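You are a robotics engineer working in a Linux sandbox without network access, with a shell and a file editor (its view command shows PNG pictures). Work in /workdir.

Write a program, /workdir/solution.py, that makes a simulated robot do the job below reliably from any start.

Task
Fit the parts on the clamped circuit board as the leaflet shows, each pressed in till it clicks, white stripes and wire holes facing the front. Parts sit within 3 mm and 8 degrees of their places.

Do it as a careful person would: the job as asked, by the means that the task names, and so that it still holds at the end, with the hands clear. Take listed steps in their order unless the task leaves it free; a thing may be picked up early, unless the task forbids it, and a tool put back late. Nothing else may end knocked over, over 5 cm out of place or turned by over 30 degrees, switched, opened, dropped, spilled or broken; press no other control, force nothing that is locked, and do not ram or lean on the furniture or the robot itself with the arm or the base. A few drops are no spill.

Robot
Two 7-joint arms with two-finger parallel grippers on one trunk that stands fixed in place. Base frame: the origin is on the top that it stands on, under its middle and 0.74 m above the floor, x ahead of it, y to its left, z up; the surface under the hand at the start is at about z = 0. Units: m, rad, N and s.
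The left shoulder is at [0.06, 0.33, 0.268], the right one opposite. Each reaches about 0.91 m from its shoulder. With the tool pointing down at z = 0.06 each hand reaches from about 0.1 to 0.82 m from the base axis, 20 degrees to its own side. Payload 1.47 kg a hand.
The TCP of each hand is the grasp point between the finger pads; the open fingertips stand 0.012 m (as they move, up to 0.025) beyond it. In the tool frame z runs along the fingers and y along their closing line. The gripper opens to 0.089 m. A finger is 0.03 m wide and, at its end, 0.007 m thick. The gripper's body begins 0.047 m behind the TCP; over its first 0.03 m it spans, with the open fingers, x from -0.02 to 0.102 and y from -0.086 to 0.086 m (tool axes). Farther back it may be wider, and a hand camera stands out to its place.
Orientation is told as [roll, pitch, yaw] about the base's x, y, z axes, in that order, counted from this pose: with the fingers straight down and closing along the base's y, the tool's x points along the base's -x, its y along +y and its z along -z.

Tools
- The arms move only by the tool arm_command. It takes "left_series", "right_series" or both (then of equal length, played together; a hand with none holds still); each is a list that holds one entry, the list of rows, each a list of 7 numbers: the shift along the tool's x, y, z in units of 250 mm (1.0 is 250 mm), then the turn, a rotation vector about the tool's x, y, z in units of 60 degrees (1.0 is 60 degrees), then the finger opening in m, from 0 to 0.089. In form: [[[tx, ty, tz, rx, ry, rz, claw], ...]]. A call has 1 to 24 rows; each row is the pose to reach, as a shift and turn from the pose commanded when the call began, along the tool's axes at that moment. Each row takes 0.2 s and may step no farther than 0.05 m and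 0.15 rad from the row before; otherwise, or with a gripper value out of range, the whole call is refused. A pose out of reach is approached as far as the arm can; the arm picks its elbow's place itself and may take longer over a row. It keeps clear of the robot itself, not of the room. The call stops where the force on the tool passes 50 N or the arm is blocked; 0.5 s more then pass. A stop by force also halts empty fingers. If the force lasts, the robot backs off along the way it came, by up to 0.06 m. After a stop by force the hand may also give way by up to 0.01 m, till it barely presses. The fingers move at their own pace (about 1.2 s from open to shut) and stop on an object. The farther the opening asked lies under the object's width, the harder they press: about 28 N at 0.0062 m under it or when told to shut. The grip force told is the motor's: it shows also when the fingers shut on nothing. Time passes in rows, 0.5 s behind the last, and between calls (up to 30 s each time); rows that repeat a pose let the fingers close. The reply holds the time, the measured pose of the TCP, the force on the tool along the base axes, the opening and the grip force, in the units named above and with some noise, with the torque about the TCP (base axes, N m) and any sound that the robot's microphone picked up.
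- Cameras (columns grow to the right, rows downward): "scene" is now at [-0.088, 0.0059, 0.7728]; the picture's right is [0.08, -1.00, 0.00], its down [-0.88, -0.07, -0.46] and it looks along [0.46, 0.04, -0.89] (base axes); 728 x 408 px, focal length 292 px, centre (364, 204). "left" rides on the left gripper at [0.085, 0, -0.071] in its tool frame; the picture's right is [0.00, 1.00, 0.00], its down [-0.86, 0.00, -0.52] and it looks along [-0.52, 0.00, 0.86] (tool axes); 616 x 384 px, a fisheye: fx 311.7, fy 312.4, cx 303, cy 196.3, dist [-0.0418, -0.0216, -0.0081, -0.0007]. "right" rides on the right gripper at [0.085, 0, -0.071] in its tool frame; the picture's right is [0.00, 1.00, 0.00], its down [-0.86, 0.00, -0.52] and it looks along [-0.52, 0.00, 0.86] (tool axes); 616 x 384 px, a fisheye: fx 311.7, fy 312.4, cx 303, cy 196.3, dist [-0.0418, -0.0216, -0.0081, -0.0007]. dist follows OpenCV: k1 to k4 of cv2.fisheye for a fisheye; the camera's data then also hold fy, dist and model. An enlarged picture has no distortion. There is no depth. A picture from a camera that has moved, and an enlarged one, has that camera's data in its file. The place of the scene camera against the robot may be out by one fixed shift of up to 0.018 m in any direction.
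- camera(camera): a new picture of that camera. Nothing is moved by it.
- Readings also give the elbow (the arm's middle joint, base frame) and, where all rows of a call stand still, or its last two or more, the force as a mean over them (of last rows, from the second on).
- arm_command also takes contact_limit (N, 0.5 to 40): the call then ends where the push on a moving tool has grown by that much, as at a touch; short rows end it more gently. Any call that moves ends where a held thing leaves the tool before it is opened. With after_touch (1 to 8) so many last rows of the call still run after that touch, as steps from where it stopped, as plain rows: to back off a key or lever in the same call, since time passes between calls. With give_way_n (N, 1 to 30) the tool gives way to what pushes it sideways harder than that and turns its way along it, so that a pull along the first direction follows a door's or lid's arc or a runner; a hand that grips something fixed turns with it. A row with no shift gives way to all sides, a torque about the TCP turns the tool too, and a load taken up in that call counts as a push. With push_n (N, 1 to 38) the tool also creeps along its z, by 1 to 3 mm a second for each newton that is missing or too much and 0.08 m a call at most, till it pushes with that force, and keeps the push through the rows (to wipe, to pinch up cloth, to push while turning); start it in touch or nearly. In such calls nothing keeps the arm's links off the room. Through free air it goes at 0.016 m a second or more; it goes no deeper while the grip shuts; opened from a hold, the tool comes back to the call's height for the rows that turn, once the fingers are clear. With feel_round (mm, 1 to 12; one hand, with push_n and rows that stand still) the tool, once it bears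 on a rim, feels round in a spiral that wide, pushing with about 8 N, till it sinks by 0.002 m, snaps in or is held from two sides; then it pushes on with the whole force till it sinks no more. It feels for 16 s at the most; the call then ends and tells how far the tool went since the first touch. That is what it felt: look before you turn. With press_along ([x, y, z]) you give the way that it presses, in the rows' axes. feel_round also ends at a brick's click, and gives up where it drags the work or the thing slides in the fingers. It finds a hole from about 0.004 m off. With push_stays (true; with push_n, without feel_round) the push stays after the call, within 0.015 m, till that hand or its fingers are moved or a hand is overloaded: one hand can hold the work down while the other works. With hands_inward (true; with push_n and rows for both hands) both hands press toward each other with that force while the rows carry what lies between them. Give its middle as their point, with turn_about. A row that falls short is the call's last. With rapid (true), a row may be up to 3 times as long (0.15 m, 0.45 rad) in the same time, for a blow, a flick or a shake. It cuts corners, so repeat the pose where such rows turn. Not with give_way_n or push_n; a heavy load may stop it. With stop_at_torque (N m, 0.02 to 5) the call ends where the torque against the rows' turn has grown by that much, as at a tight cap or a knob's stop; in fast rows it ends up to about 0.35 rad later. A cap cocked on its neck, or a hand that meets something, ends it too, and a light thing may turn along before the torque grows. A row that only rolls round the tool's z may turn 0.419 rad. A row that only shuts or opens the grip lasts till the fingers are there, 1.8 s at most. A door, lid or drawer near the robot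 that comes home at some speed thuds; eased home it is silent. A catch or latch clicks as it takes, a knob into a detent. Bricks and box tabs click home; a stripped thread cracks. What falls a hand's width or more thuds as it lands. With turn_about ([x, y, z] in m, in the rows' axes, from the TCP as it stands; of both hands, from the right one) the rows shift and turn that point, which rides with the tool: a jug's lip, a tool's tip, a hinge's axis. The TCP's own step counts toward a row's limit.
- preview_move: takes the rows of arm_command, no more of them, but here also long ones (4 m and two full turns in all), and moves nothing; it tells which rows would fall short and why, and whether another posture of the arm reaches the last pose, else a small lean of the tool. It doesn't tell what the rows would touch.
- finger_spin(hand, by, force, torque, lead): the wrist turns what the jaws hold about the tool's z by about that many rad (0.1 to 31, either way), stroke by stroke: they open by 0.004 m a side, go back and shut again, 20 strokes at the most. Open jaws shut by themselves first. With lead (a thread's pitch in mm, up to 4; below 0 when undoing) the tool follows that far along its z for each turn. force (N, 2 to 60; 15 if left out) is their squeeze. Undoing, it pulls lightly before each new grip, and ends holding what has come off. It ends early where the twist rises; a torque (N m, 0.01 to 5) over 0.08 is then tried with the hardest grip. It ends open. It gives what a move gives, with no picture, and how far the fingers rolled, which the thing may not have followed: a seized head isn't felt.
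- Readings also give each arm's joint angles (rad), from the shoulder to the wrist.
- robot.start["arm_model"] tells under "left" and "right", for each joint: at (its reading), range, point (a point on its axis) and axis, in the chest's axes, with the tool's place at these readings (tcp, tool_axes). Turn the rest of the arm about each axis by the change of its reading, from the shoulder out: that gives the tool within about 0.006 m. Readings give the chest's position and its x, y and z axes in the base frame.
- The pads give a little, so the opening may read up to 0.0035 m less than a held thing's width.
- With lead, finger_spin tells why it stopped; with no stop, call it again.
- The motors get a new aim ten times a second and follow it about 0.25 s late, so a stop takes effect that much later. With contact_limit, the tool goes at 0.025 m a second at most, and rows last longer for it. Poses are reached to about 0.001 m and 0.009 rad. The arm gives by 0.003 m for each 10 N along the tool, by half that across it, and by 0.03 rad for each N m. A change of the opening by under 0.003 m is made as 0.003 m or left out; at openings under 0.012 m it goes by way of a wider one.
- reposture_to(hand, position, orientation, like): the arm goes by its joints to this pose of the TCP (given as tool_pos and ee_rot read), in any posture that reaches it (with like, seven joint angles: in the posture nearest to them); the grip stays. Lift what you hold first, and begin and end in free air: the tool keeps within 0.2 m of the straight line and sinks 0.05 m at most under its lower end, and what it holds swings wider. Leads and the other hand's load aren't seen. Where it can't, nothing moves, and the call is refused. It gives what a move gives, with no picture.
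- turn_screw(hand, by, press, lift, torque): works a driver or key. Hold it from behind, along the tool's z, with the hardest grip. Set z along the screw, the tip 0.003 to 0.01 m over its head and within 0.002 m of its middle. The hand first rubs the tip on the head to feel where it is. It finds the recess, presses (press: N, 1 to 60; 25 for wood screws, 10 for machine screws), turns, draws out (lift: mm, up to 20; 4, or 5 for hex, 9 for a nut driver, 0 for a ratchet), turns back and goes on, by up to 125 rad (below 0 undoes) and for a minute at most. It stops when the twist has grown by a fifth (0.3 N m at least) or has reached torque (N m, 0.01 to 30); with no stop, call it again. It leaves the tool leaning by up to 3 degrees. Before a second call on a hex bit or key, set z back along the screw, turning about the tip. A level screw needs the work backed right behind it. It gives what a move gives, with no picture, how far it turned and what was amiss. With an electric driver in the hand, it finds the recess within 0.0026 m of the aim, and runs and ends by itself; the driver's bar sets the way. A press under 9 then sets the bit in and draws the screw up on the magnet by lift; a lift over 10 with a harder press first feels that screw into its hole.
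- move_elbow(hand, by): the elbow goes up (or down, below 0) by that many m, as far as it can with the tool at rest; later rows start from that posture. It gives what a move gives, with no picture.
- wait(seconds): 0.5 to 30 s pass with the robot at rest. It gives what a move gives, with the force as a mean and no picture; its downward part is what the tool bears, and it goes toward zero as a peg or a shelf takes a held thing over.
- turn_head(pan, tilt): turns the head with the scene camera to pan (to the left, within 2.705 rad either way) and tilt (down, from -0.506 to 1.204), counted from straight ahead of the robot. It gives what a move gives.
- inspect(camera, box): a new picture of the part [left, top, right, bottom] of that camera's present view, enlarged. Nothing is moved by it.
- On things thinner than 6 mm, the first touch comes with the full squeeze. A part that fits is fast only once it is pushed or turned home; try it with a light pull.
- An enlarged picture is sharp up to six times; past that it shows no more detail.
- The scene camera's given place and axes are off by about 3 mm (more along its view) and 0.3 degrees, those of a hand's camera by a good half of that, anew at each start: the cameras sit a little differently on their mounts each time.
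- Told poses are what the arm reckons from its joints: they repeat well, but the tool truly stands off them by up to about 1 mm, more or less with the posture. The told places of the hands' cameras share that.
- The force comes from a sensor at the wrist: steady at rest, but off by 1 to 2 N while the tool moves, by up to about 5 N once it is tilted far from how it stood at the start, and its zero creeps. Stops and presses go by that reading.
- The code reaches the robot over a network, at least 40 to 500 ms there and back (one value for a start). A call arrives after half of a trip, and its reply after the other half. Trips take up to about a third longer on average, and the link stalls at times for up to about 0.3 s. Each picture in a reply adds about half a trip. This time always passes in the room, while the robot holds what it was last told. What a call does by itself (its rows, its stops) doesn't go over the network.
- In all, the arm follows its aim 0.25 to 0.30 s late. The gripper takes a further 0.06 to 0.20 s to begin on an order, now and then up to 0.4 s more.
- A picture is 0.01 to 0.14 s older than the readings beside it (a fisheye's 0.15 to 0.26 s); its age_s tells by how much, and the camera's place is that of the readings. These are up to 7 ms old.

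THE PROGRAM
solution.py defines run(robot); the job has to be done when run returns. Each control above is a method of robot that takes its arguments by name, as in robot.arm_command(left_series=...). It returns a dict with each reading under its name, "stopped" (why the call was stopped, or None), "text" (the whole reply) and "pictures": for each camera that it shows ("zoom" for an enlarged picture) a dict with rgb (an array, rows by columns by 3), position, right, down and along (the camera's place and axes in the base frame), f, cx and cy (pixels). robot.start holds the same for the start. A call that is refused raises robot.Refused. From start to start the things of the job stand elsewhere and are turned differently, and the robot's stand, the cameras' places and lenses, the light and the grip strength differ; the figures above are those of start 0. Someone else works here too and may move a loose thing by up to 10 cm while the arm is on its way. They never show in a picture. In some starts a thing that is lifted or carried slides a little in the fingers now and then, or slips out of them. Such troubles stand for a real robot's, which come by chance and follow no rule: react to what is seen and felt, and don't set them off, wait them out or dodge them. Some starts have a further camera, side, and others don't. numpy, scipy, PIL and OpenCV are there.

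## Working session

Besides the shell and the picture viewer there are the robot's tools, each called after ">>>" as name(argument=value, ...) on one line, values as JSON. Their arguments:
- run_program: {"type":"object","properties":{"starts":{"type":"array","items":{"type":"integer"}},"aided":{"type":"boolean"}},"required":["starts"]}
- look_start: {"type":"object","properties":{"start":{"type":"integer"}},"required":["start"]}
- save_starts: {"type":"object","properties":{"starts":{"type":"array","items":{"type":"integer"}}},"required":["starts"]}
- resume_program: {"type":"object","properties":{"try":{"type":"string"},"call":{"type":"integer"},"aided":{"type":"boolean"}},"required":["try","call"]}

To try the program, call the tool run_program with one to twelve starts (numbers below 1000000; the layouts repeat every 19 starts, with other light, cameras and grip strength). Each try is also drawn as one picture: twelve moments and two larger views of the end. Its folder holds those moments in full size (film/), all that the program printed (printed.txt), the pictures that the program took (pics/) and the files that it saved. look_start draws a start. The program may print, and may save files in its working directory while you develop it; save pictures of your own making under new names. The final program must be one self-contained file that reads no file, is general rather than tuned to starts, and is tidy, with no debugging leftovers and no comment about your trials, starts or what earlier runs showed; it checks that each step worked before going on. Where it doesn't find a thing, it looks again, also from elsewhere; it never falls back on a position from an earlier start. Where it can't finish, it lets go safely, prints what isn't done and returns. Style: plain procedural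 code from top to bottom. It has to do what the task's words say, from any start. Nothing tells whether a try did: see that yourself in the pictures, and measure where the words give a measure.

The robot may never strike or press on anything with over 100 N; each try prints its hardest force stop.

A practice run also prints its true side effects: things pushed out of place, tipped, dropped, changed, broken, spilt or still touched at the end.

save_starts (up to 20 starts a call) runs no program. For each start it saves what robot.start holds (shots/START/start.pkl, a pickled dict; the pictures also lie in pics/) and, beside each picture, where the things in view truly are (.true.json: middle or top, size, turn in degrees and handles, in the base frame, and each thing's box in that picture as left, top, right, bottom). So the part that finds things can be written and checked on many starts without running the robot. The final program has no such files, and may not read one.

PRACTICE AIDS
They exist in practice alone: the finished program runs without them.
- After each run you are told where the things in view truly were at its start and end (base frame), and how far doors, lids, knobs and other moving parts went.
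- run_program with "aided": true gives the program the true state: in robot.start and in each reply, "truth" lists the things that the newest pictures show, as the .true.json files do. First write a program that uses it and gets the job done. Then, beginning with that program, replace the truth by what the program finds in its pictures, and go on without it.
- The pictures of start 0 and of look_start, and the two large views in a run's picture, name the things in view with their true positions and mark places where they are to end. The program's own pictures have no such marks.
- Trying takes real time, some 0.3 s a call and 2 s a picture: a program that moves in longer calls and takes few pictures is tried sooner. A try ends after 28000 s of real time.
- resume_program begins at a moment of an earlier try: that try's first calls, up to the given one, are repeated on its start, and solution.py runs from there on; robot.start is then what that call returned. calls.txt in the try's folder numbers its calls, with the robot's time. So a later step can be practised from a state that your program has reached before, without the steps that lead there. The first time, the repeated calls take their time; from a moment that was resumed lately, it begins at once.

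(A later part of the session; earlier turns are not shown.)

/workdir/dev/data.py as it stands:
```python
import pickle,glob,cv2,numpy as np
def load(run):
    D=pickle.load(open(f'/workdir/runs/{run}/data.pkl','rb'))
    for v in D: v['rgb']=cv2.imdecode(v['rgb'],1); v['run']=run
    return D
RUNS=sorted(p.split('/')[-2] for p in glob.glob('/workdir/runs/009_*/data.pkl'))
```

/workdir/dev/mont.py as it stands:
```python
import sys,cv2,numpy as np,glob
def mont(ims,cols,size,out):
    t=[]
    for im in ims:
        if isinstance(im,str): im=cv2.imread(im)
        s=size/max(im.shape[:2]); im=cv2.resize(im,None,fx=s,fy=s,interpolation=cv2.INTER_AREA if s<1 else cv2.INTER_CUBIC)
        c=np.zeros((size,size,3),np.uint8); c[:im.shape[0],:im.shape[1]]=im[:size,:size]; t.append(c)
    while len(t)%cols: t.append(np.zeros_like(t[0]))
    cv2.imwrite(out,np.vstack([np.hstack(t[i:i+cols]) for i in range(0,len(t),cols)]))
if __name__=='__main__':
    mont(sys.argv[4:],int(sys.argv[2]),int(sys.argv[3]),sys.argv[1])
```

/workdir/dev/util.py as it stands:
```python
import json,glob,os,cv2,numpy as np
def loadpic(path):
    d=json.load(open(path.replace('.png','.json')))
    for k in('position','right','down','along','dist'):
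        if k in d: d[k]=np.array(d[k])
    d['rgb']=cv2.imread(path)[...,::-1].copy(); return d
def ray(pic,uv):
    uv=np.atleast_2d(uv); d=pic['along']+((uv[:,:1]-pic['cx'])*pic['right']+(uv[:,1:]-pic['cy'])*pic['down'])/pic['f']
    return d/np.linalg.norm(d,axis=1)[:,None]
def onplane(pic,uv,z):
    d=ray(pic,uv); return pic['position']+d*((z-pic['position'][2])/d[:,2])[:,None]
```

View /workdir/runs/016_start24/film.png

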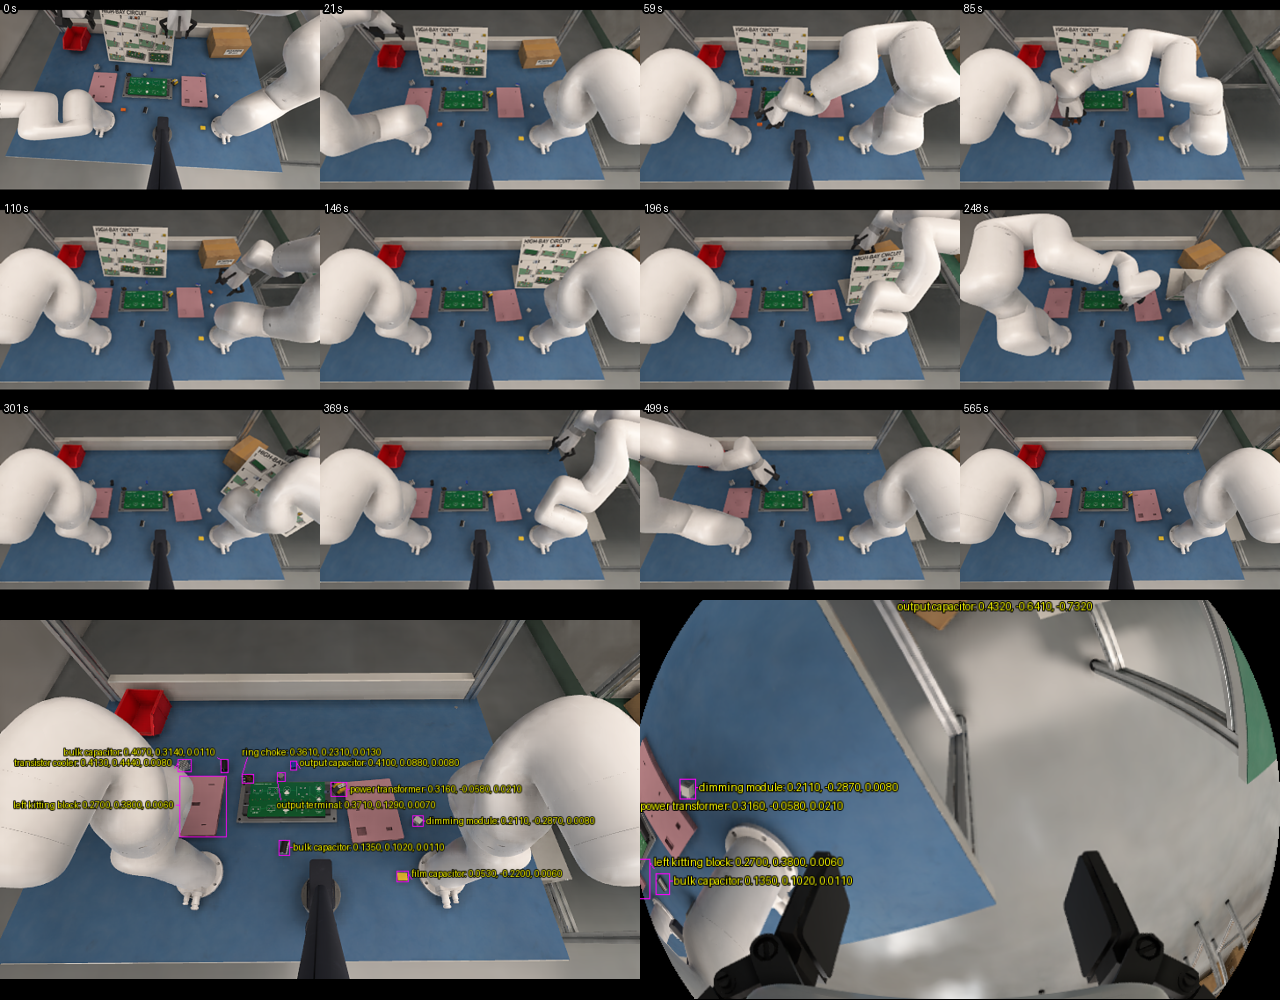

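```bash
cd /workdir; sed -n 73,86p runs/016_start24/trace.txt | cut -c1-200; grep -n "swing" runs/016_start24/log.txt | sed -n 1,5p | cut -c1-200; cat dev/dbg.py | head -70; ls runs/016_start24 | head -40
```

```text
73 w80 tNone inspect camera=right 
74 w84 t110.5 arm_command l1x[0.0, 0.0, 0.0, 0.0, 0.0, 0.0, 40.0] | l p[100.5, 661.9, 217.8] F[-0.2, -0.2, 0.3] w40.3 g0.0 
75 w85 t113.1 reposture_to | r p[99.4, -661.3, 218.0] F[-0.5, -0.1, 0.1] w88.9 g0.1 
76 w87 t115.5 reposture_to | l p[366.2, 649.6, 277.2] F[0.1, -0.3, 0.2] w40.3 g0.0 
77 w88 t117.8 reposture_to | l p[624.3, 21.6, 205.4] F[2.4, 5.6, 6.4] w39.3 g0.0 
78 w90 t119.4 reposture_to | l p[342.2, -323.4, 73.9] F[0.9, 1.9, 1.6] w40.0 g0.1  HEARD thud, thud
79 w91 t120.6 wait seconds=0.5 | l p[341.8, -322.8, 72.9] F[0.0, 0.0, 0.3] w40.3 g0.0 | r p[100.1, -661.0, 217.8] F[-0.6, 0.1, 0.1] w88.9 g0.0  HEARD thud, thud
80 w92 tNone inspect camera=left 
81 w94 t123.6 reposture_to | l p[620.5, 18.3, 200.3] F[0.0, -0.2, 0.4] w40.3 g0.1 
82 w95 t125.9 reposture_to | l p[365.1, 646.4, 277.3] F[0.0, -0.4, 0.3] w40.3 g0.0 
83 w96 t128.2 reposture_to | l p[100.4, 661.3, 218.5] F[0.0, -0.4, 0.2] w40.3 g0.1 
84 w98 t130.3 reposture_to | r p[364.8, -474.8, 141.4] F[-2.5, 0.5, 0.7] w88.9 g0.1 STOP stopped (right hand): the force on the tool passed its limit at 50 N (the readings are from after the stop); t
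85 w102 t136.3 reposture_to | r p[311.2, -282.5, 96.4] F[-0.7, -0.3, 0.1] w88.9 g0.1 
86 w103 t137.5 wait seconds=0.5 | l p[100.4, 661.2, 218.4] F[0.0, -0.3, 0.0] w40.3 g0.1 | r p[311.0, -282.5, 96.3] F[-0.8, -0.3, 0.2] w88.9 g0.1 
37:84 swing right [ 0.389 -0.315  0.096] [-0.118 -0.087  0.003  2.543  0.351  0.93  -2.455] 130.3 stopped (right hand): the force on the tool passed its limit at 50 N (the readings are from after the 
233:195 swing right [ 0.286 -0.608  0.103] [-1.051 -0.035  0.005  2.468  0.381  0.925 -2.358] 287.7 stopped (right hand): the force on the tool passed its limit at 65 N (the readings are from after th
234:196 swing right [ 0.274 -0.524  0.103] [-0.666 -0.173  0.065  2.599 -0.218  1.017  2.681] 290.6 stopped (right hand): the force on the tool passed its limit at 52 N (the readings are from after th
235:197 swing right [ 0.304 -0.563  0.103] [ 0.837 -0.692 -1.566  2.343 -0.575  1.249 -2.391] 292.9 stopped (right hand): the force on the tool passed its limit at 55 N (the readings are from after th
236:198 swing right [ 0.304 -0.577  0.131] [-0.815 -0.246 -0.025  2.594  0.121  0.828 -1.97 ] 295.1 stopped (right hand): the force on the tool passed its limit at 90 N (the readings are from after th


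import os, time
np.set_printoptions(precision=3, suppress=True, linewidth=250)
_N = [0]
def _ov(v, model, pose, text, start=None):
    im = np.clip((v['rgb'][..., ::-1] / 255.) ** 0.8 * 255, 0, 255).astype(np.uint8)
    for ps, col in ((start, (0, 0, 255)), (pose, (0, 255, 0))):
        if ps is None: continue
        p, d, w = visible_edges(model, place(invert(ps), v['at']))
        for q in project(v, place(ps, p))[::2]: cv2.circle(im, tuple((q * 16).astype(int).tolist()), 14, col, -1, cv2.LINE_AA, 4)
    cv2.putText(im, text, (4, 30), 0, 0.9, (0, 255, 255), 2)
    return im
def _save(tag, ims, views, **k):
    _N[0] += 1
    cv2.imwrite(f'd{_N[0]:03d}_{tag}.jpg', np.hstack(ims))
    import pickle
    pickle.dump(dict(k, views=[{a: (cv2.imencode('.png', b)[1] if a == 'rgb' else b) for a, b in v.items() if isinstance(a, str) and a not in ('paints', 'colours')} for v in views]), open(f'd{_N[0]:03d}_{tag}.pkl', 'wb'))
    return f'd{_N[0]:03d}'
def debug(tag, *a):
    if tag == 'swing' and not a[-1]: return
    if tag == 'map':
        odd, wt, spots = a; _N[0] += 1
        im = (np.dstack([odd, odd, np.maximum(odd, (wt < 1e-3) * .4)]).clip(0, 1) * 255).astype(np.uint8)
        cv2.imwrite(f'd{_N[0]:03d}_map.jpg', np.ascontiguousarray(im.transpose(1, 0, 2)[::-1, ::-1]))
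        a = [f'd{_N[0]:03d}'] + [f"\n    {s['point'][:2]} {s['strength']:.2f} {np.array(s['looks']).round(2)}" for s in spots]
    elif tag == '=====':
        import pickle
        index, cell = a
        pickle.dump({k: v for k, v in cell.items() if k != 'robot'}, open(f'cell{index}.pkl', 'wb'))
        a = [index, PLACES[index][0], 't', cell['reading']['time_s'], 'wall', round(time.time() - cell['robot'].t0)]
        if index >= STOP_AT: raise _Abort('stop at part')
    elif tag == 'examine':
        wanted, middle, (score, pose, kind), views = a
        n = _save('examine', [_ov(v, MODELS[kind or wanted], pose, f'{kind} {score:.0f}') for v in views], views, wanted=wanted, point=middle, kind=kind, pose=pose) if views else 'NOVIEW'
        a = [n, wanted, middle, '->', kind, round(max(score, -99))] + ([place(pose, MODELS[kind]['middle']), 'tilt', round(np.degrees(np.arccos(pose[1][2, 2])))] if kind else [])
    elif tag in ('last look', 'in hand', 'standing'):
        model, start, pose, score, v = a; kind = [k for k in MODELS if MODELS[k] is model][0]
        n = _save(tag.replace(' ', ''), [_ov(v, model, pose, f'{tag} {np.round(score)}', start)], [v], kind=kind, start=start, pose=pose)
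        R = v['tool'][1] if tag == 'in hand' else np.eye(3)
        a = [n, v['camera'], np.round(score), ((place(pose, model['middle']) - place(start, model['middle'])) @ R / MM).round(1), np.degrees(turn_between(start[1], pose[1]) @ R).round(1)]
    with open('log.txt', 'a') as f: print(_CALL[0], tag, *a, file=f)
calls.txt
cell0.pkl
d001_map.jpg
d002_examine.jpg
d002_examine.pkl
d003_examine.jpg
d003_examine.pkl
d004_lastlook.jpg
d004_lastlook.pkl
d005_examine.jpg
d005_examine.pkl
d006_lastlook.jpg
d006_lastlook.pkl
d007_examine.jpg
d007_examine.pkl
d008_map.jpg
d009_examine.jpg
d009_examine.pkl
d010_examine.jpg
d010_examine.pkl
d011_examine.jpg
d011_examine.pkl
d012_examine.jpg
d012_examine.pkl
d013_examine.jpg
d013_examine.pkl
d014_examine.jpg
d014_examine.pkl
d015_examine.jpg
d015_examine.pkl
d016_examine.jpg
d016_examine.pkl
d017_map.jpg
d018_map.jpg
d019_examine.jpg
d019_examine.pkl
d020_examine.jpg
d020_examine.pkl
d021_examine.jpg
d021_examine.pkl
```

```bash
cd /workdir; ./lg 016_start26 | awk '/===== 3/,/===== 4/' | head -60; ./lg 016_start26 | grep "=====" 
```

```text
201 ===== 3 film capacitor t 346.2 wall 267
208 examine d018 film capacitor [ 0.239 -0.096 0.012] -> film capacitor 95 [ 0.239 -0.099 0.006] tilt 90
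208 plan film capacitor {'merit': (2.242), 'tips': ([ 0.233, -0.113, 0.002]), 'width': (0.026), 'opening': (0.040), 'role': 'foot', 'hand': 'left'}
215 last look d019 left 98.0 [-1. 0.3 -0. ] [-0. 0. -0.]
217 close in None [-0.2 -0.3 -0. ]
218 grip left film capacitor 0.026 0.025 28.3
225 slipped 63 70
225 in hand d020 left 63.0 [-0.2 0.1 0.4] [-0. 0.5 0. ]
225 taking [-42.854 0. 21.307] 0.026 96.0
227 close in None [0.3 0.5 1. ]
229 grip right film capacitor 0.026 0.025 27.7
238 slipped 62 69
238 rolled 62 61
238 in hand d021 right 62.0 [-0.7 0.1 -0. ] [ 0. 0.7 -0. ]
238 aim 4 [-0.283 0.005 -0. ]
240 press stopped in row 3 (right hand): it sank and bears again, or is held from two sides; the commanded pose is now the measured one snap [0.000, -0.001, -0.005] [-0.1, -0.4, 1.5]
240 height 0.125 [ 0.111 -0.003 0.125]
242 ===== 4 output capacitor t 419.4 wall 323
30 ===== 0 mains terminal t 44.2 wall 34
69 ===== 1 output terminal t 124.8 wall 96
108 ===== 2 dimming module t 200.9 wall 158
201 ===== 3 film capacitor t 346.2 wall 267
242 ===== 4 output capacitor t 419.4 wall 323
283 ===== 5 output capacitor t 493.8 wall 379
347 ===== 6 ring choke t 603.8 wall 465
432 ===== 7 transistor cooler t 747.7 wall 576
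473 ===== 8 transformer t 819.4 wall 634
501 ===== 9 bulk capacitor t 863.7 wall 668
598 ===== 10 bulk capacitor t 1040.9 wall 796
```

```bash
cd /workdir; ./lg 016_start23 | awk '/===== 6/,/===== 7/' | head -50;  ./lg 016_start23 | grep "====="; echo; ./lg 016_start28 | awk '/===== 5/,/===== 6/' | head -50; ./lg 016_start28 | grep "====="
```

```text
373 ===== 6 ring choke t 661.6 wall 519
381 examine d037 ring choke [0.198 0.267 0.012] -> ring choke 73 [0.198 0.268 0.008] tilt 98
381 plan ring choke {'merit': (1.899), 'tips': ([0.182, 0.253, 0.007]), 'width': (0.028), 'opening': (0.042), 'role': 'foot', 'hand': 'right'}
385 refused right [-0.113 0.225 0.063 1.663 0.021 1.41 -1.789] [ 1.206 0.951 0.127 1.045 0.075 1.444 -2.606] it found no way there; nothing moved
387 refused right [ 0.527 0.597 0.124 1.342 0.035 1.435 -2.192] [ 1.206 0.951 0.127 1.045 0.075 1.444 -2.606] it found no way there; nothing moved
389 refused right [ 0.862 0.775 0.133 1.19 0.049 1.443 -2.396] [ 1.206 0.951 0.127 1.045 0.075 1.444 -2.606] it found no way there; nothing moved
397 examine d038 ring choke [0.198 0.268 0.008] -> ring choke 67 [0.198 0.268 0.008] tilt 98
397 plan ring choke {'merit': (0.992), 'tips': ([0.182, 0.253, 0.007]), 'width': (0.028), 'opening': (0.042), 'role': 'foot', 'hand': 'right'}
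400 refused right [-0.119 0.223 0.061 1.665 0.024 1.41 -1.791] [ 1.204 0.955 0.129 1.039 0.076 1.449 -2.607] it found no way there; nothing moved
402 refused right [ 0.527 0.585 0.113 1.36 0.044 1.424 -2.196] [ 1.204 0.955 0.129 1.039 0.076 1.449 -2.607] it found no way there; nothing moved
404 refused right [ 0.859 0.768 0.134 1.199 0.047 1.436 -2.391] [ 1.204 0.955 0.129 1.039 0.076 1.449 -2.607] it found no way there; nothing moved
412 examine d039 ring choke [0.198 0.268 0.008] -> ring choke 73 [0.198 0.268 0.008] tilt 98
412 plan ring choke {'merit': (1.165), 'tips': ([0.201, 0.271, 0.011]), 'width': (0.028), 'opening': (0.042), 'role': 'anyhow', 'hand': 'right'}
419 last look d040 right 78.0 [0.5 0.6 0. ] [-0. 0. 0.1]
421 close in None [ -0. -0.4 -37.6]
423 grip right ring choke 0.028 0.0 20.4
433 examine d041 ring choke [0.198 0.268 0.008] -> ring choke 73 [0.198 0.268 0.008] tilt 98
433 plan ring choke {'merit': (-0.154), 'tips': ([0.182, 0.254, 0.007]), 'width': (0.028), 'opening': (0.042), 'role': 'foot', 'hand': 'right'}
436 refused right [-0.117 0.22 0.061 1.669 0.024 1.405 -1.787] [ 1.206 0.95 0.127 1.046 0.075 1.443 -2.606] it found no way there; nothing moved
438 refused right [ 0.529 0.588 0.119 1.356 0.033 1.428 -2.183] [ 1.206 0.95 0.127 1.046 0.075 1.443 -2.606] it found no way there; nothing moved
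440 refused right [ 0.862 0.766 0.134 1.208 0.045 1.435 -2.391] [ 1.206 0.95 0.127 1.046 0.075 1.443 -2.606] it found no way there; nothing moved
448 examine d042 ring choke [0.198 0.268 0.008] -> ring choke 48 [0.198 0.268 0.009] tilt 100
448 plan ring choke {'merit': (-1.052), 'tips': ([0.182, 0.253, 0.008]), 'width': (0.028), 'opening': (0.042), 'role': 'foot', 'hand': 'right'}
451 refused right [-0.119 0.25 0.065 1.62 0.023 1.44 -1.782] [ 1.203 0.999 0.129 0.962 0.084 1.507 -2.609] it found no way there; nothing moved
453 refused right [ 0.527 0.625 0.119 1.292 0.042 1.475 -2.189] [ 1.203 0.999 0.129 0.962 0.084 1.507 -2.609] it found no way there; nothing moved
455 refused right [ 0.853 0.812 0.145 1.133 0.049 1.491 -2.393] [ 1.203 0.999 0.129 0.962 0.084 1.507 -2.609] it found no way there; nothing moved
463 examine d043 ring choke [0.198 0.268 0.009] -> ring choke 67 [0.198 0.268 0.008] tilt 98
463 plan ring choke {'merit': (1.165), 'tips': ([0.201, 0.271, 0.011]), 'width': (0.028), 'opening': (0.042), 'role': 'anyhow', 'hand': 'right'}
470 last look d044 right 78.0 [0.2 0.4 0. ] [ 0. -0. 0.2]
472 close in None [ 0.3 0.2 -38.9]
474 grip right ring choke 0.028 0.0 22.8
484 examine d045 ring choke [0.198 0.268 0.008] -> ring choke 66 [0.198 0.268 0.008] tilt 98
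484 plan ring choke {'merit': (-2.103), 'tips': ([0.182, 0.253, 0.007]), 'width': (0.028), 'opening': (0.042), 'role': 'foot', 'hand': 'right'}
487 refused right [-0.112 0.225 0.056 1.662 0.021 1.412 -1.785] [ 1.203 0.955 0.129 1.038 0.077 1.45 -2.607] it found no way there; nothing moved
489 refused right [ 0.527 0.586 0.119 1.358 0.035 1.424 -2.187] [ 1.203 0.955 0.129 1.038 0.077 1.45 -2.607] it found no way there; nothing moved
491 refused right [ 0.857 0.768 0.133 1.201 0.051 1.436 -2.395] [ 1.203 0.955 0.129 1.038 0.077 1.45 -2.607] it found no way there; nothing moved
499 examine d046 ring choke [0.198 0.268 0.008] -> ring choke 68 [0.198 0.268 0.008] tilt 98
499 plan ring choke {'merit': (-3.101), 'tips': ([0.182, 0.253, 0.007]), 'width': (0.028), 'opening': (0.042), 'role': 'foot', 'hand': 'right'}
502 refused right [-0.124 0.222 0.073 1.667 0.016 1.408 -1.784] [ 1.2 0.948 0.133 1.05 0.076 1.44 -2.608] it found no way there; nothing moved
504 refused right [ 0.531 0.581 0.112 1.363 0.042 1.421 -2.196] [ 1.2 0.948 0.133 1.05 0.076 1.44 -2.608] it found no way there; nothing moved
506 refused right [ 0.855 0.766 0.141 1.206 0.042 1.431 -2.396] [ 1.2 0.948 0.133 1.05 0.076 1.44 -2.608] it found no way there; nothing moved
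514 examine d047 ring choke [0.198 0.268 0.008] -> ring choke 71 [0.198 0.268 0.009] tilt 98
514 plan ring choke {'merit': (1.002), 'tips': ([0.215, 0.283, 0.012]), 'width': (0.024), 'opening': (0.038), 'role': 'anyhow', 'hand': 'right'}
521 last look d048 right 65.0 [ 0.1 -0.1 -0. ] [-0. -0. 0.1]
523 close in None [ -0.2 -0.4 -37.7]
525 grip right ring choke 0.024 0.0 20.6
535 examine d049 ring choke [0.198 0.268 0.009] -> ring choke 63 [0.198 0.268 0.009] tilt 98
535 plan ring choke {'merit': (-4.048), 'tips': ([0.182, 0.253, 0.007]), 'width': (0.028), 'opening': (0.042), 'role': 'foot', 'hand': 'right'}
539 refused right [-0.094 0.225 0.033 1.662 0.031 1.41 -1.798] [ 1.202 0.952 0.13 1.043 0.078 1.446 -2.607] it found no way there; nothing moved
541 refused right [ 0.525 0.588 0.117 1.354 0.037 1.428 -2.19 ] [ 1.202 0.952 0.13 1.043 0.078 1.446 -2.607] it found no way there; nothing moved
32 ===== 0 mains terminal t 48.8 wall 37
74 ===== 1 output terminal t 135.7 wall 103
117 ===== 2 dimming module t 214.3 wall 165
155 ===== 3 film capacitor t 280.7 wall 220
213 ===== 4 output capacitor t 371.9 wall 289
276 ===== 5 output capacitor t 494.9 wall 382
373 ===== 6 ring choke t 661.6 wall 519

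288 ===== 5 output capacitor t 564.3 wall 427
299 examine d029 output capacitor [ 0.5 -0.114 0.012] -> output capacitor 79 [ 0.5 -0.111 0.007] tilt 91
299 plan output capacitor {'merit': (2.527), 'tips': ([ 0.485, -0.114, 0.002]), 'width': (0.016), 'opening': (0.030), 'role': 'foot', 'hand': 'right'}
303 last look d030 right -68.0 [0.5 0. 0. ] [ 0. -0. -0.]
311 examine d031 output capacitor [ 0.5 -0.111 0.007] -> None -99
338 map d032 
344 examine d033 output capacitor [ 0.324 -0.004 0.036] -> None -99
350 examine d034 output capacitor [ 0.459 -0.144 0.012] -> None -99
356 examine d035 output capacitor [0.379 0.087 0.017] -> None -99
362 examine d036 output capacitor [ 0.379 -0.187 0.017] -> None -99
386 map d037 
386 examine NOVIEW output capacitor [ 0.723 -0.211 0.012] -> None -99
394 examine d038 output capacitor [0.08 0.226 0.012] -> None -99
400 examine d039 output capacitor [ 0.47 -0.017 0.012] -> None -99
406 examine d040 output capacitor [0.454 0.106 0.012] -> None -99
413 examine d041 output capacitor [0.565 0.265 0.012] -> None -99
420 examine d042 output capacitor [ 0.567 -0.423 0.012] -> None -99
427 examine d043 output capacitor [0.379 0.034 0.035] -> None -99
433 examine d044 output capacitor [ 0.379 -0.05 0.035] -> None -99
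439 examine d045 output capacitor [ 0.379 -0.134 0.035] -> None -99
462 map d046 
468 examine d047 output capacitor [ 0.324 -0.003 0.036] -> None -99
493 map d048 
499 examine d049 output capacitor [ 0.458 -0.144 0.012] -> None -99
508 examine d050 output capacitor [0.08 0.226 0.012] -> None -99
514 examine d051 output capacitor [0.453 0.106 0.012] -> None -99
521 examine d052 output capacitor [0.564 0.265 0.012] -> None -99
529 examine d053 output capacitor [ 0.466 -0.016 0.012] -> None -99
538 examine d054 output capacitor [ 0.568 -0.425 0.012] -> None -99
545 examine d055 output capacitor [0.379 0.087 0.017] -> None -99
551 examine d056 output capacitor [ 0.379 -0.187 0.017] -> None -99
30 ===== 0 mains terminal t 47.8 wall 36
81 ===== 1 output terminal t 159.4 wall 123
144 ===== 2 dimming module t 284.6 wall 219
188 ===== 3 film capacitor t 375.0 wall 283
230 ===== 4 output capacitor t 459.4 wall 348
288 ===== 5 output capacitor t 564.3 wall 427
```

```bash
cd /workdir; ./lg 016_start26 "slipped\|rolled\|^    \[" | awk '/===== 5/,/===== 99/' | cut -c1-170 | grep -v "close in None\|last look\|taking\|aim " | sed 's/stopped in row . ([a-z]* hand): //' | head -120
```

```text
283 ===== 5 output capacitor t 493.8 wall 379
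290 fits {'output capacitor': 73}
290 examine d026 output capacitor [ 0.303 -0.219 0.012] -> output capacitor 72 [ 0.305 -0.221 0.008] tilt 90
290 plan output capacitor {'merit': (1.961), 'tips': ([ 0.3 , -0.218, 0.002]), 'width': (0.016), 'opening': (0.023), 'role': 'anyhow', 'hand': 'left'}
299 grip left output capacitor 0.016 0.015 27.9
303 put down left [ 0.174 -0.08 0.027]
312 fits {'output capacitor': 73}
312 examine d028 output capacitor [ 0.18 -0.08 0.012] -> output capacitor 73 [ 0.18 -0.081 0.007] tilt 91
312 plan output capacitor {'merit': (2.550), 'tips': ([ 0.196, -0.081, 0.002]), 'width': (0.016), 'opening': (0.030), 'role': 'foot', 'hand': 'left'}
319 grip left output capacitor 0.016 0.015 28.1
327 in hand d030 left 21.0 [-0.3 -0. -0.2] [-2.6 -0.7 0.1]
331 grip right output capacitor 0.016 0.015 28.0
340 in hand d031 right 46.0 [-3.4 0.2 2.7] [0. 1.7 1. ]
343 in hand d032 right 47.0 [-0.1 0.1 0. ] [0. 0.3 0.3]
345 press it sank and bears again, or is held from two sides; the commanded pose is now the measured one snap [-0.001, 0.001, -0.006] [-0.2
345 height -3.675 [-0.289 2.619 -3.689]
347 ===== 6 ring choke t 603.8 wall 465
350 refused left [-1.396 -0.45 -0.049 2.499 -0.023 1.103 -0.983] [-1.22 -0.987 1.356 2.682 0.666 1.693 2.489] it found no way there; nothing moved
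352 refused left [-1.292 -0.716 0.641 2.592 0.314 1.396 0.763] [-1.22 -0.987 1.356 2.682 0.666 1.693 2.489] it found no way there; nothing moved
354 refused left [-1.265 -0.866 1.012 2.635 0.497 1.552 1.62 ] [-1.22 -0.987 1.356 2.682 0.666 1.693 2.489] it found no way there; nothing moved
358 refused right [-0.239 0.033 0.087 1.899 0.272 1.388 -1.543] [ 1.102 1.041 0.046 0.911 0.583 1.535 -2.136] it found no way there; nothing moved
360 refused right [ 0.426 0.538 0.075 1.407 0.422 1.463 -1.84 ] [ 1.102 1.041 0.046 0.911 0.583 1.535 -2.136] it found no way there; nothing moved
362 refused right [ 0.733 0.789 0.112 1.164 0.468 1.492 -1.972] [ 1.102 1.041 0.046 0.911 0.583 1.535 -2.136] it found no way there; nothing moved
370 fits {'ring choke': 66}
370 examine d033 ring choke [0.154 0.253 0.012] -> ring choke 67 [0.155 0.255 0.008] tilt 103
370 plan ring choke {'merit': (1.337), 'tips': ([0.15 , 0.254, 0.01 ]), 'width': (0.028), 'opening': (0.042), 'role': 'anyhow', 'hand': 'right'}
380 grip right ring choke 0.028 0.028 28.0
383 refused right [1.173 0.59 0.012 1.489 0.386 1.478 0.7 ] [ 1.537 -0.068 -0.013 2.549 -1.049 0.955 -0.849] it found no way there; nothing moved
384 refused right [1.173 0.59 0.012 1.489 0.386 1.478 0.7 ] [ 1.355 0.261 -0.001 2.019 -0.332 1.217 -0.075] it found no way there; nothing moved
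386 refused right [1.243 0.426 0.03 1.754 0.019 1.346 0.325] [ 1.355 0.261 -0.001 2.019 -0.332 1.217 -0.075] it found no way there; nothing moved
389 put down right [0.21 0.07 0.032]
398 fits {'ring choke': 74}
398 examine d035 ring choke [0.2 0.08 0.012] -> ring choke 74 [0.199 0.081 0.009] tilt 98
398 plan ring choke {'merit': (2.670), 'tips': ([0.213, 0.065, 0.004]), 'width': (0.028), 'opening': (0.042), 'role': 'foot', 'hand': 'right'}
405 grip right ring choke 0.028 0.028 27.4
413 in hand d037 right 73.0 [-0.1 0.1 0.5] [ 0. -0.2 -0. ]
416 grip left ring choke 0.024 0.024 28.1
425 in hand d038 left 35.0 [-3.2 -0.1 5.9] [0. 0.1 0. ]
428 in hand d039 left 34.0 [ 0. -0.1 0. ] [0. 0.2 0. ]
430 press it sank and bears again, or is held from two sides; the commanded pose is now the measured one snap [0.002, 0.000, -0.006] [0.5, -
430 height -5.670 [ 3.964 -0.51 -5.674]
432 ===== 7 transistor cooler t 747.7 wall 576
439 fits {'transistor cooler': 113, 'bulk capacitor': -9}
439 examine d040 transistor cooler [0.532 0.255 0.012] -> transistor cooler 112 [0.531 0.253 0.007] tilt 91
439 plan transistor cooler {'merit': (3.005), 'tips': ([0.515, 0.253, 0.002]), 'width': (0.034), 'opening': (0.048), 'role': 'foot', 'hand': 'left'}
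448 grip left transistor cooler 0.034 0.033 27.9
457 in hand d042 left 42.0 [0. 0. 0.2] [ 0.1 -0.5 -0.1]
460 grip right transistor cooler 0.034 0.033 28.5
469 in hand d043 right 14.0 [-0.3 -0.1 0.1] [ 0. 1.2 -0. ]
471 press it sank and bears again, or is held from two sides; the commanded pose is now the measured one snap [-0.002, -0.000, -0.006] [-0.
471 height 0.008 [-0.895 -0.43 -0.012]
473 ===== 8 transformer t 819.4 wall 634
482 fits {'transformer': 152}
482 examine d044 transformer [ 0.63 -0.294 0.012] -> transformer 153 [ 0.626 -0.298 0.018] tilt 1
482 plan transformer {'merit': (3.614), 'tips': ([ 0.626, -0.298, 0.015]), 'width': (0.038), 'opening': (0.052), 'role': 'top', 'hand': 'right'}
489 grip right transformer 0.038 0.038 27.7
497 in hand d046 right 136.0 [-0.9 0.1 0.6] [-0.1 -2.2 0.1]
499 press it sank and bears again, or is held from two sides; the commanded pose is now the measured one snap [-0.002, -0.000, -0.006] [0.3
499 height 0.224 [-1.214 0.381 0.226]
501 ===== 9 bulk capacitor t 863.7 wall 668
510 fits {'bulk capacitor': 95}
510 examine d047 bulk capacitor [0.225 0.3 0.012] -> bulk capacitor 96 [0.225 0.301 0.01 ] tilt 89
510 plan bulk capacitor {'merit': (2.557), 'tips': ([0.236, 0.312, 0.003]), 'width': (0.022), 'opening': (0.036), 'role': 'foot', 'hand': 'right'}
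514 refused right [-0.099 -0.054 0.061 2.025 -0.026 1.183 -0.206] [ 1.252 0.871 0.074 1.2 -0.052 1.09 0.542] it found no way there; nothing moved
516 refused right [ 0.576 0.407 0.066 1.616 -0.04 1.134 0.169] [ 1.252 0.871 0.074 1.2 -0.052 1.09 0.542] it found no way there; nothing moved
518 refused right [ 0.901 0.639 0.087 1.407 -0.058 1.115 0.363] [ 1.252 0.871 0.074 1.2 -0.052 1.09 0.542] it found no way there; nothing moved
526 fits {'bulk capacitor': 103}
526 examine d048 bulk capacitor [0.225 0.301 0.01 ] -> bulk capacitor 103 [0.225 0.301 0.011] tilt 90
526 plan bulk capacitor {'merit': (1.613), 'tips': ([0.236, 0.312, 0.006]), 'width': (0.022), 'opening': (0.029), 'role': 'foot', 'hand': 'right'}
530 refused right [-0.122 -0.072 0.08 2.049 -0.028 1.168 -0.204] [ 1.254 0.842 0.075 1.249 -0.066 1.051 0.556] it found no way there; nothing moved
532 refused right [ 0.562 0.386 0.08 1.649 -0.045 1.11 0.173] [ 1.254 0.842 0.075 1.249 -0.066 1.051 0.556] it found no way there; nothing moved
534 refused right [ 0.899 0.621 0.091 1.435 -0.065 1.094 0.372] [ 1.254 0.842 0.075 1.249 -0.066 1.051 0.556] it found no way there; nothing moved
542 fits {'bulk capacitor': 103}
542 examine d049 bulk capacitor [0.225 0.301 0.011] -> bulk capacitor 102 [0.225 0.301 0.01 ] tilt 89
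542 plan bulk capacitor {'merit': (2.290), 'tips': ([0.22 , 0.297, 0.008]), 'width': (0.022), 'opening': (0.036), 'role': 'anyhow', 'hand': 'right'}
551 grip right bulk capacitor 0.022 0.021 27.7
555 put down right [0.2 0.094 0.034]
564 fits {'bulk capacitor': 109}
564 examine d051 bulk capacitor [0.2 0.1 0.012] -> bulk capacitor 108 [0.2 0.1 0.01] tilt 90
564 plan bulk capacitor {'merit': (3.121), 'tips': ([0.199, 0.116, 0.002]), 'width': (0.022), 'opening': (0.036), 'role': 'foot', 'hand': 'right'}
571 grip right bulk capacitor 0.022 0.021 27.9
579 in hand d053 right 70.0 [-0. 0. -0.] [-0.3 -0. 0. ]
582 grip left bulk capacitor 0.022 0.021 27.9
591 in hand d054 left 73.0 [-1.8 0. 3.8] [ 0.1 0.6 -0.6]
594 in hand d055 left 72.0 [ 0.1 -0. -0.2] [ 0. 0.1 -0.5]
596 press it sank and bears again, or is held from two sides; the commanded pose is now the measured one snap [-0.003, -0.001, -0.005] [0.1,
596 height -2.913 [-2.812 -2.535 -2.948]
598 ===== 10 bulk capacitor t 1040.9 wall 796
605 fits {'bulk capacitor': -12}
605 fits {'bulk capacitor': -15}
605 fits {'bulk capacitor': -12}
605 fits {'bulk capacitor': 10}
605 fits {'bulk capacitor': 0}
605 examine d056 bulk capacitor [0.381 0.087 0.018] -> bulk capacitor 4 [0.41 0.072 0.035] tilt 88
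614 fits {'bulk capacitor': -22}
614 fits {'bulk capacitor': -10}
614 fits {'bulk capacitor': -10}
614 fits {'bulk capacitor': -14}
614 fits {'bulk capacitor': -23}
614 examine d057 bulk capacitor [ 0.38 -0.187 0.018] -> None -99
638 map d058 
644 fits {'bulk capacitor': -15}
644 fits {'bulk capacitor': -15}
644 fits {'bulk capacitor': -24}
644 fits {'bulk capacitor': -13}
644 fits {'bulk capacitor': -16}
644 examine d059 bulk capacitor [ 0.414 -0.027 0.036] -> None -99
650 fits {'bulk capacitor': -29}
650 fits {'bulk capacitor': -35}
650 fits {'bulk capacitor': -37}
650 fits {'bulk capacitor': -39}
650 fits {'bulk capacitor': -9}
650 examine d060 bulk capacitor [ 0.405 -0.068 0.036] -> None -99
658 fits {'bulk capacitor': 66}
658 examine d061 bulk capacitor [0.458 0.212 0.024] -> bulk capacitor 66 [0.46 0.23 0.026] tilt 0
658 plan bulk capacitor {'merit': (3.651), 'tips': ([0.46 , 0.23 , 0.025]), 'width': (0.021), 'opening': (0.035), 'role': 'top', 'hand': 'left'}
666 grip left bulk capacitor 0.021 0.021 27.8
671 in hand d063 left 9.0 [3.5 0. 0.1] [ 18. -10. -116.9]
673 swing left [ 0.349 -0.058 0.125] [ 1.033 0.323 -0.013 1.914 -0.225 1.131 2.526] 1163.2 stopped (left hand): the held thing left the tool; the commanded pose is now th
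673 LOST left bulk capacitor [ 0.35 -0.059 0.126]
```

View /workdir/runs/016_start26/film.png

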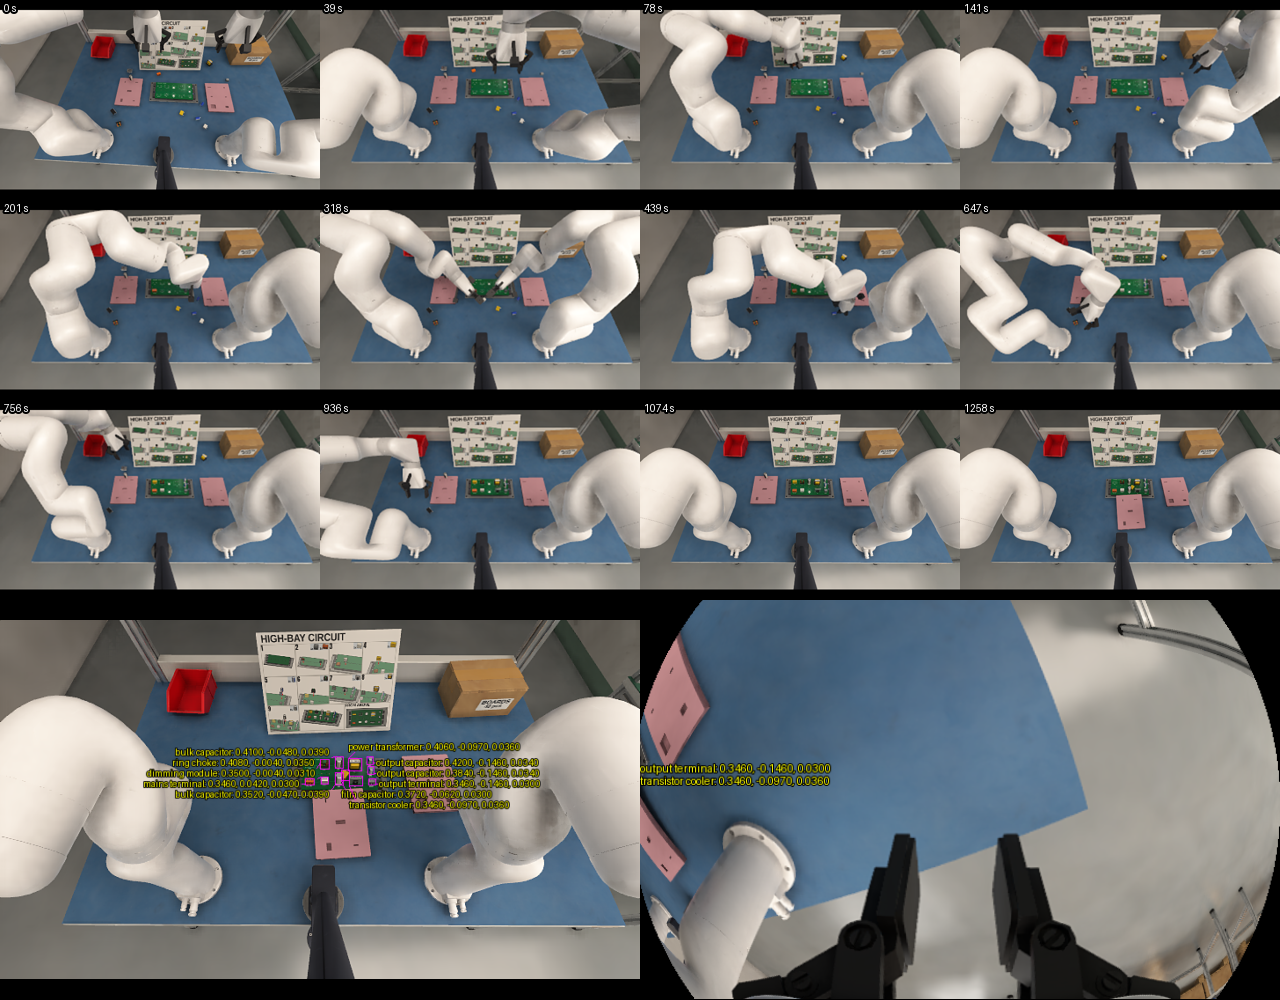

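```bash
cd /workdir; sed -n 660,680p runs/016_start26/trace.txt | cut -c1-210; ls runs/016_start26/d06*jpg; python dev/mont.py pics/m.png 3 420 runs/016_start26/d061_examine.jpg runs/016_start26/d062_lastlook.jpg runs/016_start26/d063_inhand.jpg; ./lg 016_start26 "slipped\|rolled\|^    \[\|fits" | tail -22 | cut -c1-170
```

```text
660 w880 t1142.2 reposture_to | l p[460.2, 230.9, 94.3] F[-0.1, 0.3, 0.0] w35.6 g0.1 
661 w880 t1143.4 wait seconds=0.5 | l p[460.1, 230.9, 94.3] F[-0.1, 0.3, -0.2] w35.6 g0.1 | r p[101.0, -660.6, 218.3] F[-0.2, 0.3, 0.2] w88.6 g0.1 
662 w881 tNone inspect camera=left 
663 w882 t1144.6 arm_command l1x[0.3, 0.1, 9.6, 0.1, 0.0, 0.1, 35.9] | l p[459.8, 230.1, 84.4] F[-0.2, 0.2, 0.0] w35.6 g0.2 
664 w883 t1146.7 arm_command l7x[-0.6, 0.1, 34.7, 0.1, 0.0, 0.1, 35.9] contact_limit=5 | l p[460.5, 230.9, 50.6] F[0.0, 0.1, 0.0] w35.6 g0.1 
665 w883 t1147.6 arm_command l1x[0.3, 0.3, 0.9, -0.0, 0.0, 0.1, 35.9] | l p[460.7, 230.8, 49.3] F[-0.1, 0.0, -0.1] w35.6 g0.0 
666 w884 t1148.9 arm_command l1x[0.0, 0.0, 0.0, 0.0, 0.0, 0.0, 0.0] | l p[460.2, 230.3, 49.4] F[1.4, 0.4, -0.1] w21.6 g27.8 
667 w885 t1150.6 arm_command l5x[-0.2, -0.2, -60.0, 0.0, 0.0, 0.0, 0.0] | l p[459.8, 230.9, 108.6] F[0.1, -0.6, -3.1] w21.6 g28.1 
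668 w887 t1152.3 reposture_to | l p[354.8, -47.5, 127.5] F[5.1, 3.0, -0.5] w21.6 g27.5  HEARD pop
669 w889 t1154.0 arm_command l4x[2.7, 0.6, 45.5, -0.2, 0.9, -0.8, 0.0] | l p[354.1, -58.4, 103.0] F[0.8, -1.0, 22.0] w21.2 g28.2 
670 w890 t1155.1 wait seconds=0.5 | l p[353.6, -56.7, 99.2] F[-0.8, -0.2, 24.8] w21.2 g28.9 | r p[100.9, -660.6, 218.4] F[-0.1, 0.4, 0.3] w88.6 g0.0 
671 w891 tNone inspect camera=left 
672 w894 t1157.7 arm_command l4x[-0.6, -0.9, -40.0, 0.0, 0.0, 0.0, 0.0] | l p[351.4, -49.1, 121.8] F[-0.2, -0.5, -0.6] w21.2 g27.7 
673 w899 t1163.2 reposture_to | l p[349.6, -58.8, 125.8] F[-0.1, 0.3, 0.0] w0.0 g22.8 STOP stopped (left hand): the held thing left the tool; the commanded pose is now the measured one
674 w901 t1166.0 reposture_to | l p[456.4, 440.3, 238.8] F[0.3, 0.3, 0.1] w0.0 g22.8 
675 w903 t1168.7 reposture_to | l p[100.2, 661.3, 218.1] F[-0.2, 0.2, -0.1] w0.0 g22.8 
676 w903 t1169.9 wait seconds=0.5 | l p[100.4, 661.2, 217.9] F[0.1, 0.2, -0.2] w0.0 g22.5 | r p[100.9, -660.6, 218.3] F[0.1, 0.2, 0.3] w88.6 g0.0 
677 w904 tNone camera camera=scene 
678 w905 tNone inspect camera=scene 
679 w906 t1172.8 arm_command l1x[0.0, 0.0, 0.0, 0.0, 0.0, 0.0, 89.0] | l p[100.4, 661.2, 217.8] F[-0.1, 0.3, -0.2] w88.9 g0.0 
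680 w907 t1174.4 reposture_to | l p[230.9, 500.5, 316.2] F[0.1, 0.1, -0.2] w88.9 g0.0 
runs/016_start26/d060_examine.jpg
runs/016_start26/d061_examine.jpg
runs/016_start26/d062_lastlook.jpg
runs/016_start26/d063_inhand.jpg
runs/016_start26/d064_map.jpg
runs/016_start26/d065_examine.jpg
runs/016_start26/d066_examine.jpg
runs/016_start26/d067_lastlook.jpg
runs/016_start26/d068_inhand.jpg
644 examine d059 bulk capacitor [ 0.414 -0.027 0.036] -> None -99
650 examine d060 bulk capacitor [ 0.405 -0.068 0.036] -> None -99
658 examine d061 bulk capacitor [0.458 0.212 0.024] -> bulk capacitor 66 [0.46 0.23 0.026] tilt 0
658 plan bulk capacitor {'merit': (3.651), 'tips': ([0.46 , 0.23 , 0.025]), 'width': (0.021), 'opening': (0.035), 'role': 'top', 'hand': 'left'}
662 last look d062 left 94.0 [ 0. 0.4 -0. ] [-0. -0. -0.3]
664 close in None [-0.3 -0.3 -0.9]
666 grip left bulk capacitor 0.021 0.021 27.8
671 in hand d063 left 9.0 [3.5 0. 0.1] [ 18. -10. -116.9]
671 aim 2 [-1.661 0.321 0. ]
673 swing left [ 0.349 -0.058 0.125] [ 1.033 0.323 -0.013 1.914 -0.225 1.131 2.526] 1163.2 stopped (left hand): the held thing left the tool; the commanded pose is now th
673 LOST left bulk capacitor [ 0.35 -0.059 0.126]
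699 map d064 
705 examine d065 bulk capacitor [ 0.37 -0.062 0.036] -> None -99
711 examine d066 bulk capacitor [ 0.212 -0.06 0.024] -> bulk capacitor 60 [ 0.211 -0.061 0.028] tilt 10
711 plan bulk capacitor {'merit': (3.557), 'tips': ([ 0.211, -0.061, 0.027]), 'width': (0.022), 'opening': (0.036), 'role': 'top', 'hand': 'right'}
715 last look d067 right 64.0 [0.4 0. 0. ] [-0. 0. -0.1]
717 close in None [ 0.7 0.1 -0.2]
718 grip right bulk capacitor 0.022 0.021 28.1
723 in hand d068 right 67.0 [-0.4 -0.1 0.2] [-0.1 -2.7 -1.1]
723 aim 1 [-0.287 -0.351 0. ]
725 press stopped in row 3 (right hand): it sank and bears again, or is held from two sides; the commanded pose is now the measured one snap [-0.002, -0.000, -0.004] [-0.
725 height -0.560 [-2.188 -0.107 -0.615]
```

View /workdir/pics/m.png

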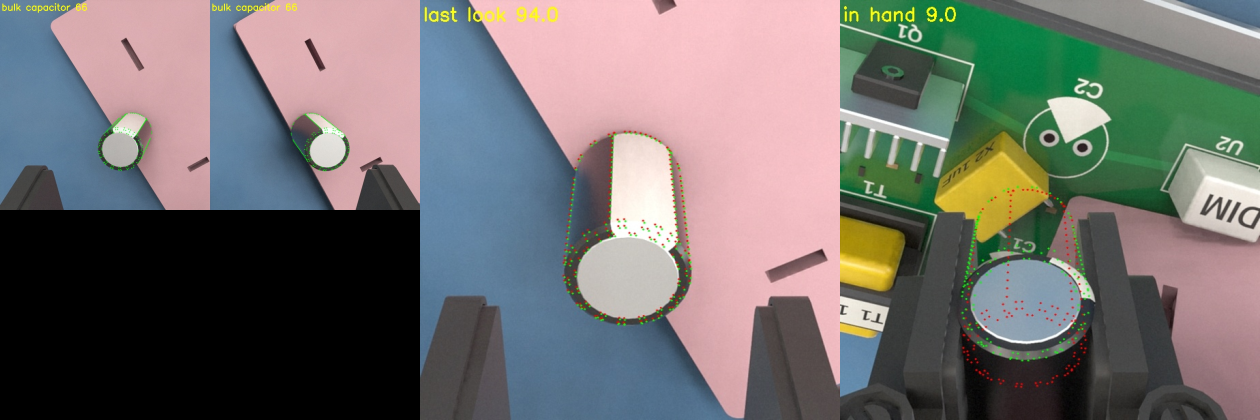

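```bash
cd /workdir; sed -n 717,721p runs/016_start26/trace.txt | cut -c1-170; head -c 600 runs/016_start26/calls.txt; grep -h reposture runs/016_start26/calls.txt | head -2 | cut -c1-300; cat dev/lib.py; python dev/mont.py pics/m.png 1 760 runs/016_start28/d032_map.jpg; ls runs/016_start28/pics | sed -n 1,5p; ls runs/016_start28/pics | wc -l
```

```text
717 w952 t1231.3 arm_command r8x[0.1, 0.3, 35.3, 0.0, -0.1, -0.2, 36.1] contact_limit=5 | r p[209.3, -57.3, 51.5] F[-0.5, -0.3, 0.7] w36.4 g0.0 
718 w953 t1232.8 arm_command r1x[0.0, 0.0, 0.0, 0.0, 0.0, 0.0, 0.0] | r p[209.4, -57.6, 51.7] F[0.5, -1.4, 1.8] w21.6 g28.1 
719 w955 t1234.5 arm_command r5x[2.7, -10.0, -59.1, 0.0, 0.0, 0.0, 0.0] | r p[209.3, -56.9, 111.8] F[-0.3, 0.0, -3.1] w21.6 g27.5 
720 w958 t1237.6 reposture_to | r p[352.9, -46.8, 127.2] F[-0.3, 0.4, 0.3] w21.6 g28.0 
721 w959 t1239.1 arm_command r4x[-0.2, -0.4, 44.7, 0.1, -0.0, 0.2, 0.0] | r p[352.1, -46.5, 82.7] F[-0.4, 0.4, 0.3] w21.6 g28.0 
1 1.1 s turn_head
2 3.5 s reposture_to
3 5.6 s reposture_to
4 9.5 s reposture_to
5 10.7 s wait
6 10.8 s camera
7 11.3 s inspect
8 12.8 s reposture_to
9 13.9 s wait
10 14.2 s inspect
11 16.3 s reposture_to
12 17.5 s wait
13 17.6 s inspect
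14 21.1 s reposture_to
15 22.2 s wait
16 22.4 s inspect
17 24.8 s reposture_to
18 27.6 s reposture_to
19 29.0 s reposture_to
20 30.1 s wait
21 30.3 s inspect
22 33.1 s reposture_to
23 34.3 s wait
24 34.4 s inspect
25 38.7 s reposture_to
26 39.9 s wait
27 40.0 s inspect
28 43.1 s reposture_to
29 44.2 s wait
30 44.4 s inspect
31 49.0 s reposture_to
32 51.7 s rep2 3.5 s reposture_to
3 5.6 s reposture_to
import sys,time,pickle,glob
sys.path.insert(0,'/workdir/dev')
for _f in sorted(glob.glob('/workdir/src/[a-y]*.py')): exec(compile(open(_f).read(),_f,'exec'))
from data import *
from mont import mont
np.set_printoptions(precision=3,suppress=True,linewidth=200)
def debug(*a,**k): pass
def kind_of(t): return t['name'].replace('power ','')
def overlay(v,model,pose,crop=None,zoom=1,text=None,col=(0,255,0)):
    im=np.clip((v['rgb'][...,::-1]/255.)**0.8*255,0,255).astype(np.uint8)
    im=cv2.resize(im,None,fx=zoom,fy=zoom,interpolation=cv2.INTER_CUBIC)
    p,d,w=visible_edges(model,place(invert(pose),v['at']))
    for q in project(v,place(pose,p)): cv2.circle(im,tuple((((q+.5)*zoom-.5)*16).astype(int).tolist()),16,col,-1,cv2.LINE_AA,4)
    if crop:
        c=project(v,place(pose,model['middle']))*zoom; h=int(crop*MM*v['f']/np.linalg.norm(pose[0]-v['at'])*zoom)
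        im=cv2.getRectSubPix(im,(2*h,2*h),(float(round(c[0])),float(round(c[1]))))
    if text: cv2.putText(im,text,(4,int(im.shape[0]*.09)),0,im.shape[0]/400,(0,255,255),max(1,im.shape[0]//200))
    return im
def groups(runs=None):
    G={}
    for r in runs or RUNS:
        for v in load(r):
            if v['tag']=='part': G.setdefault((r,v['truth']['name'],tuple(v['truth']['centre'])),[]).append(v)
    return list(G.values())
from util import loadpic
def picview(path):
    p=loadpic(path); v=as_view({'mount':{'x':np.zeros(3)}},'x',p); v['path']=path; return v
def dload(run,n):
    f=glob.glob(f'/workdir/runs/{run}/d{n:03d}_*.pkl')[0]; d=pickle.load(open(f,'rb'))
    for v in d['views']: v['rgb']=cv2.imdecode(v['rgb'],1)
    return d
000_left.json
000_left.png
000_right.json
000_right.png
000_scene.json
250
```

View /workdir/runs/016_start28/d032_map.jpg

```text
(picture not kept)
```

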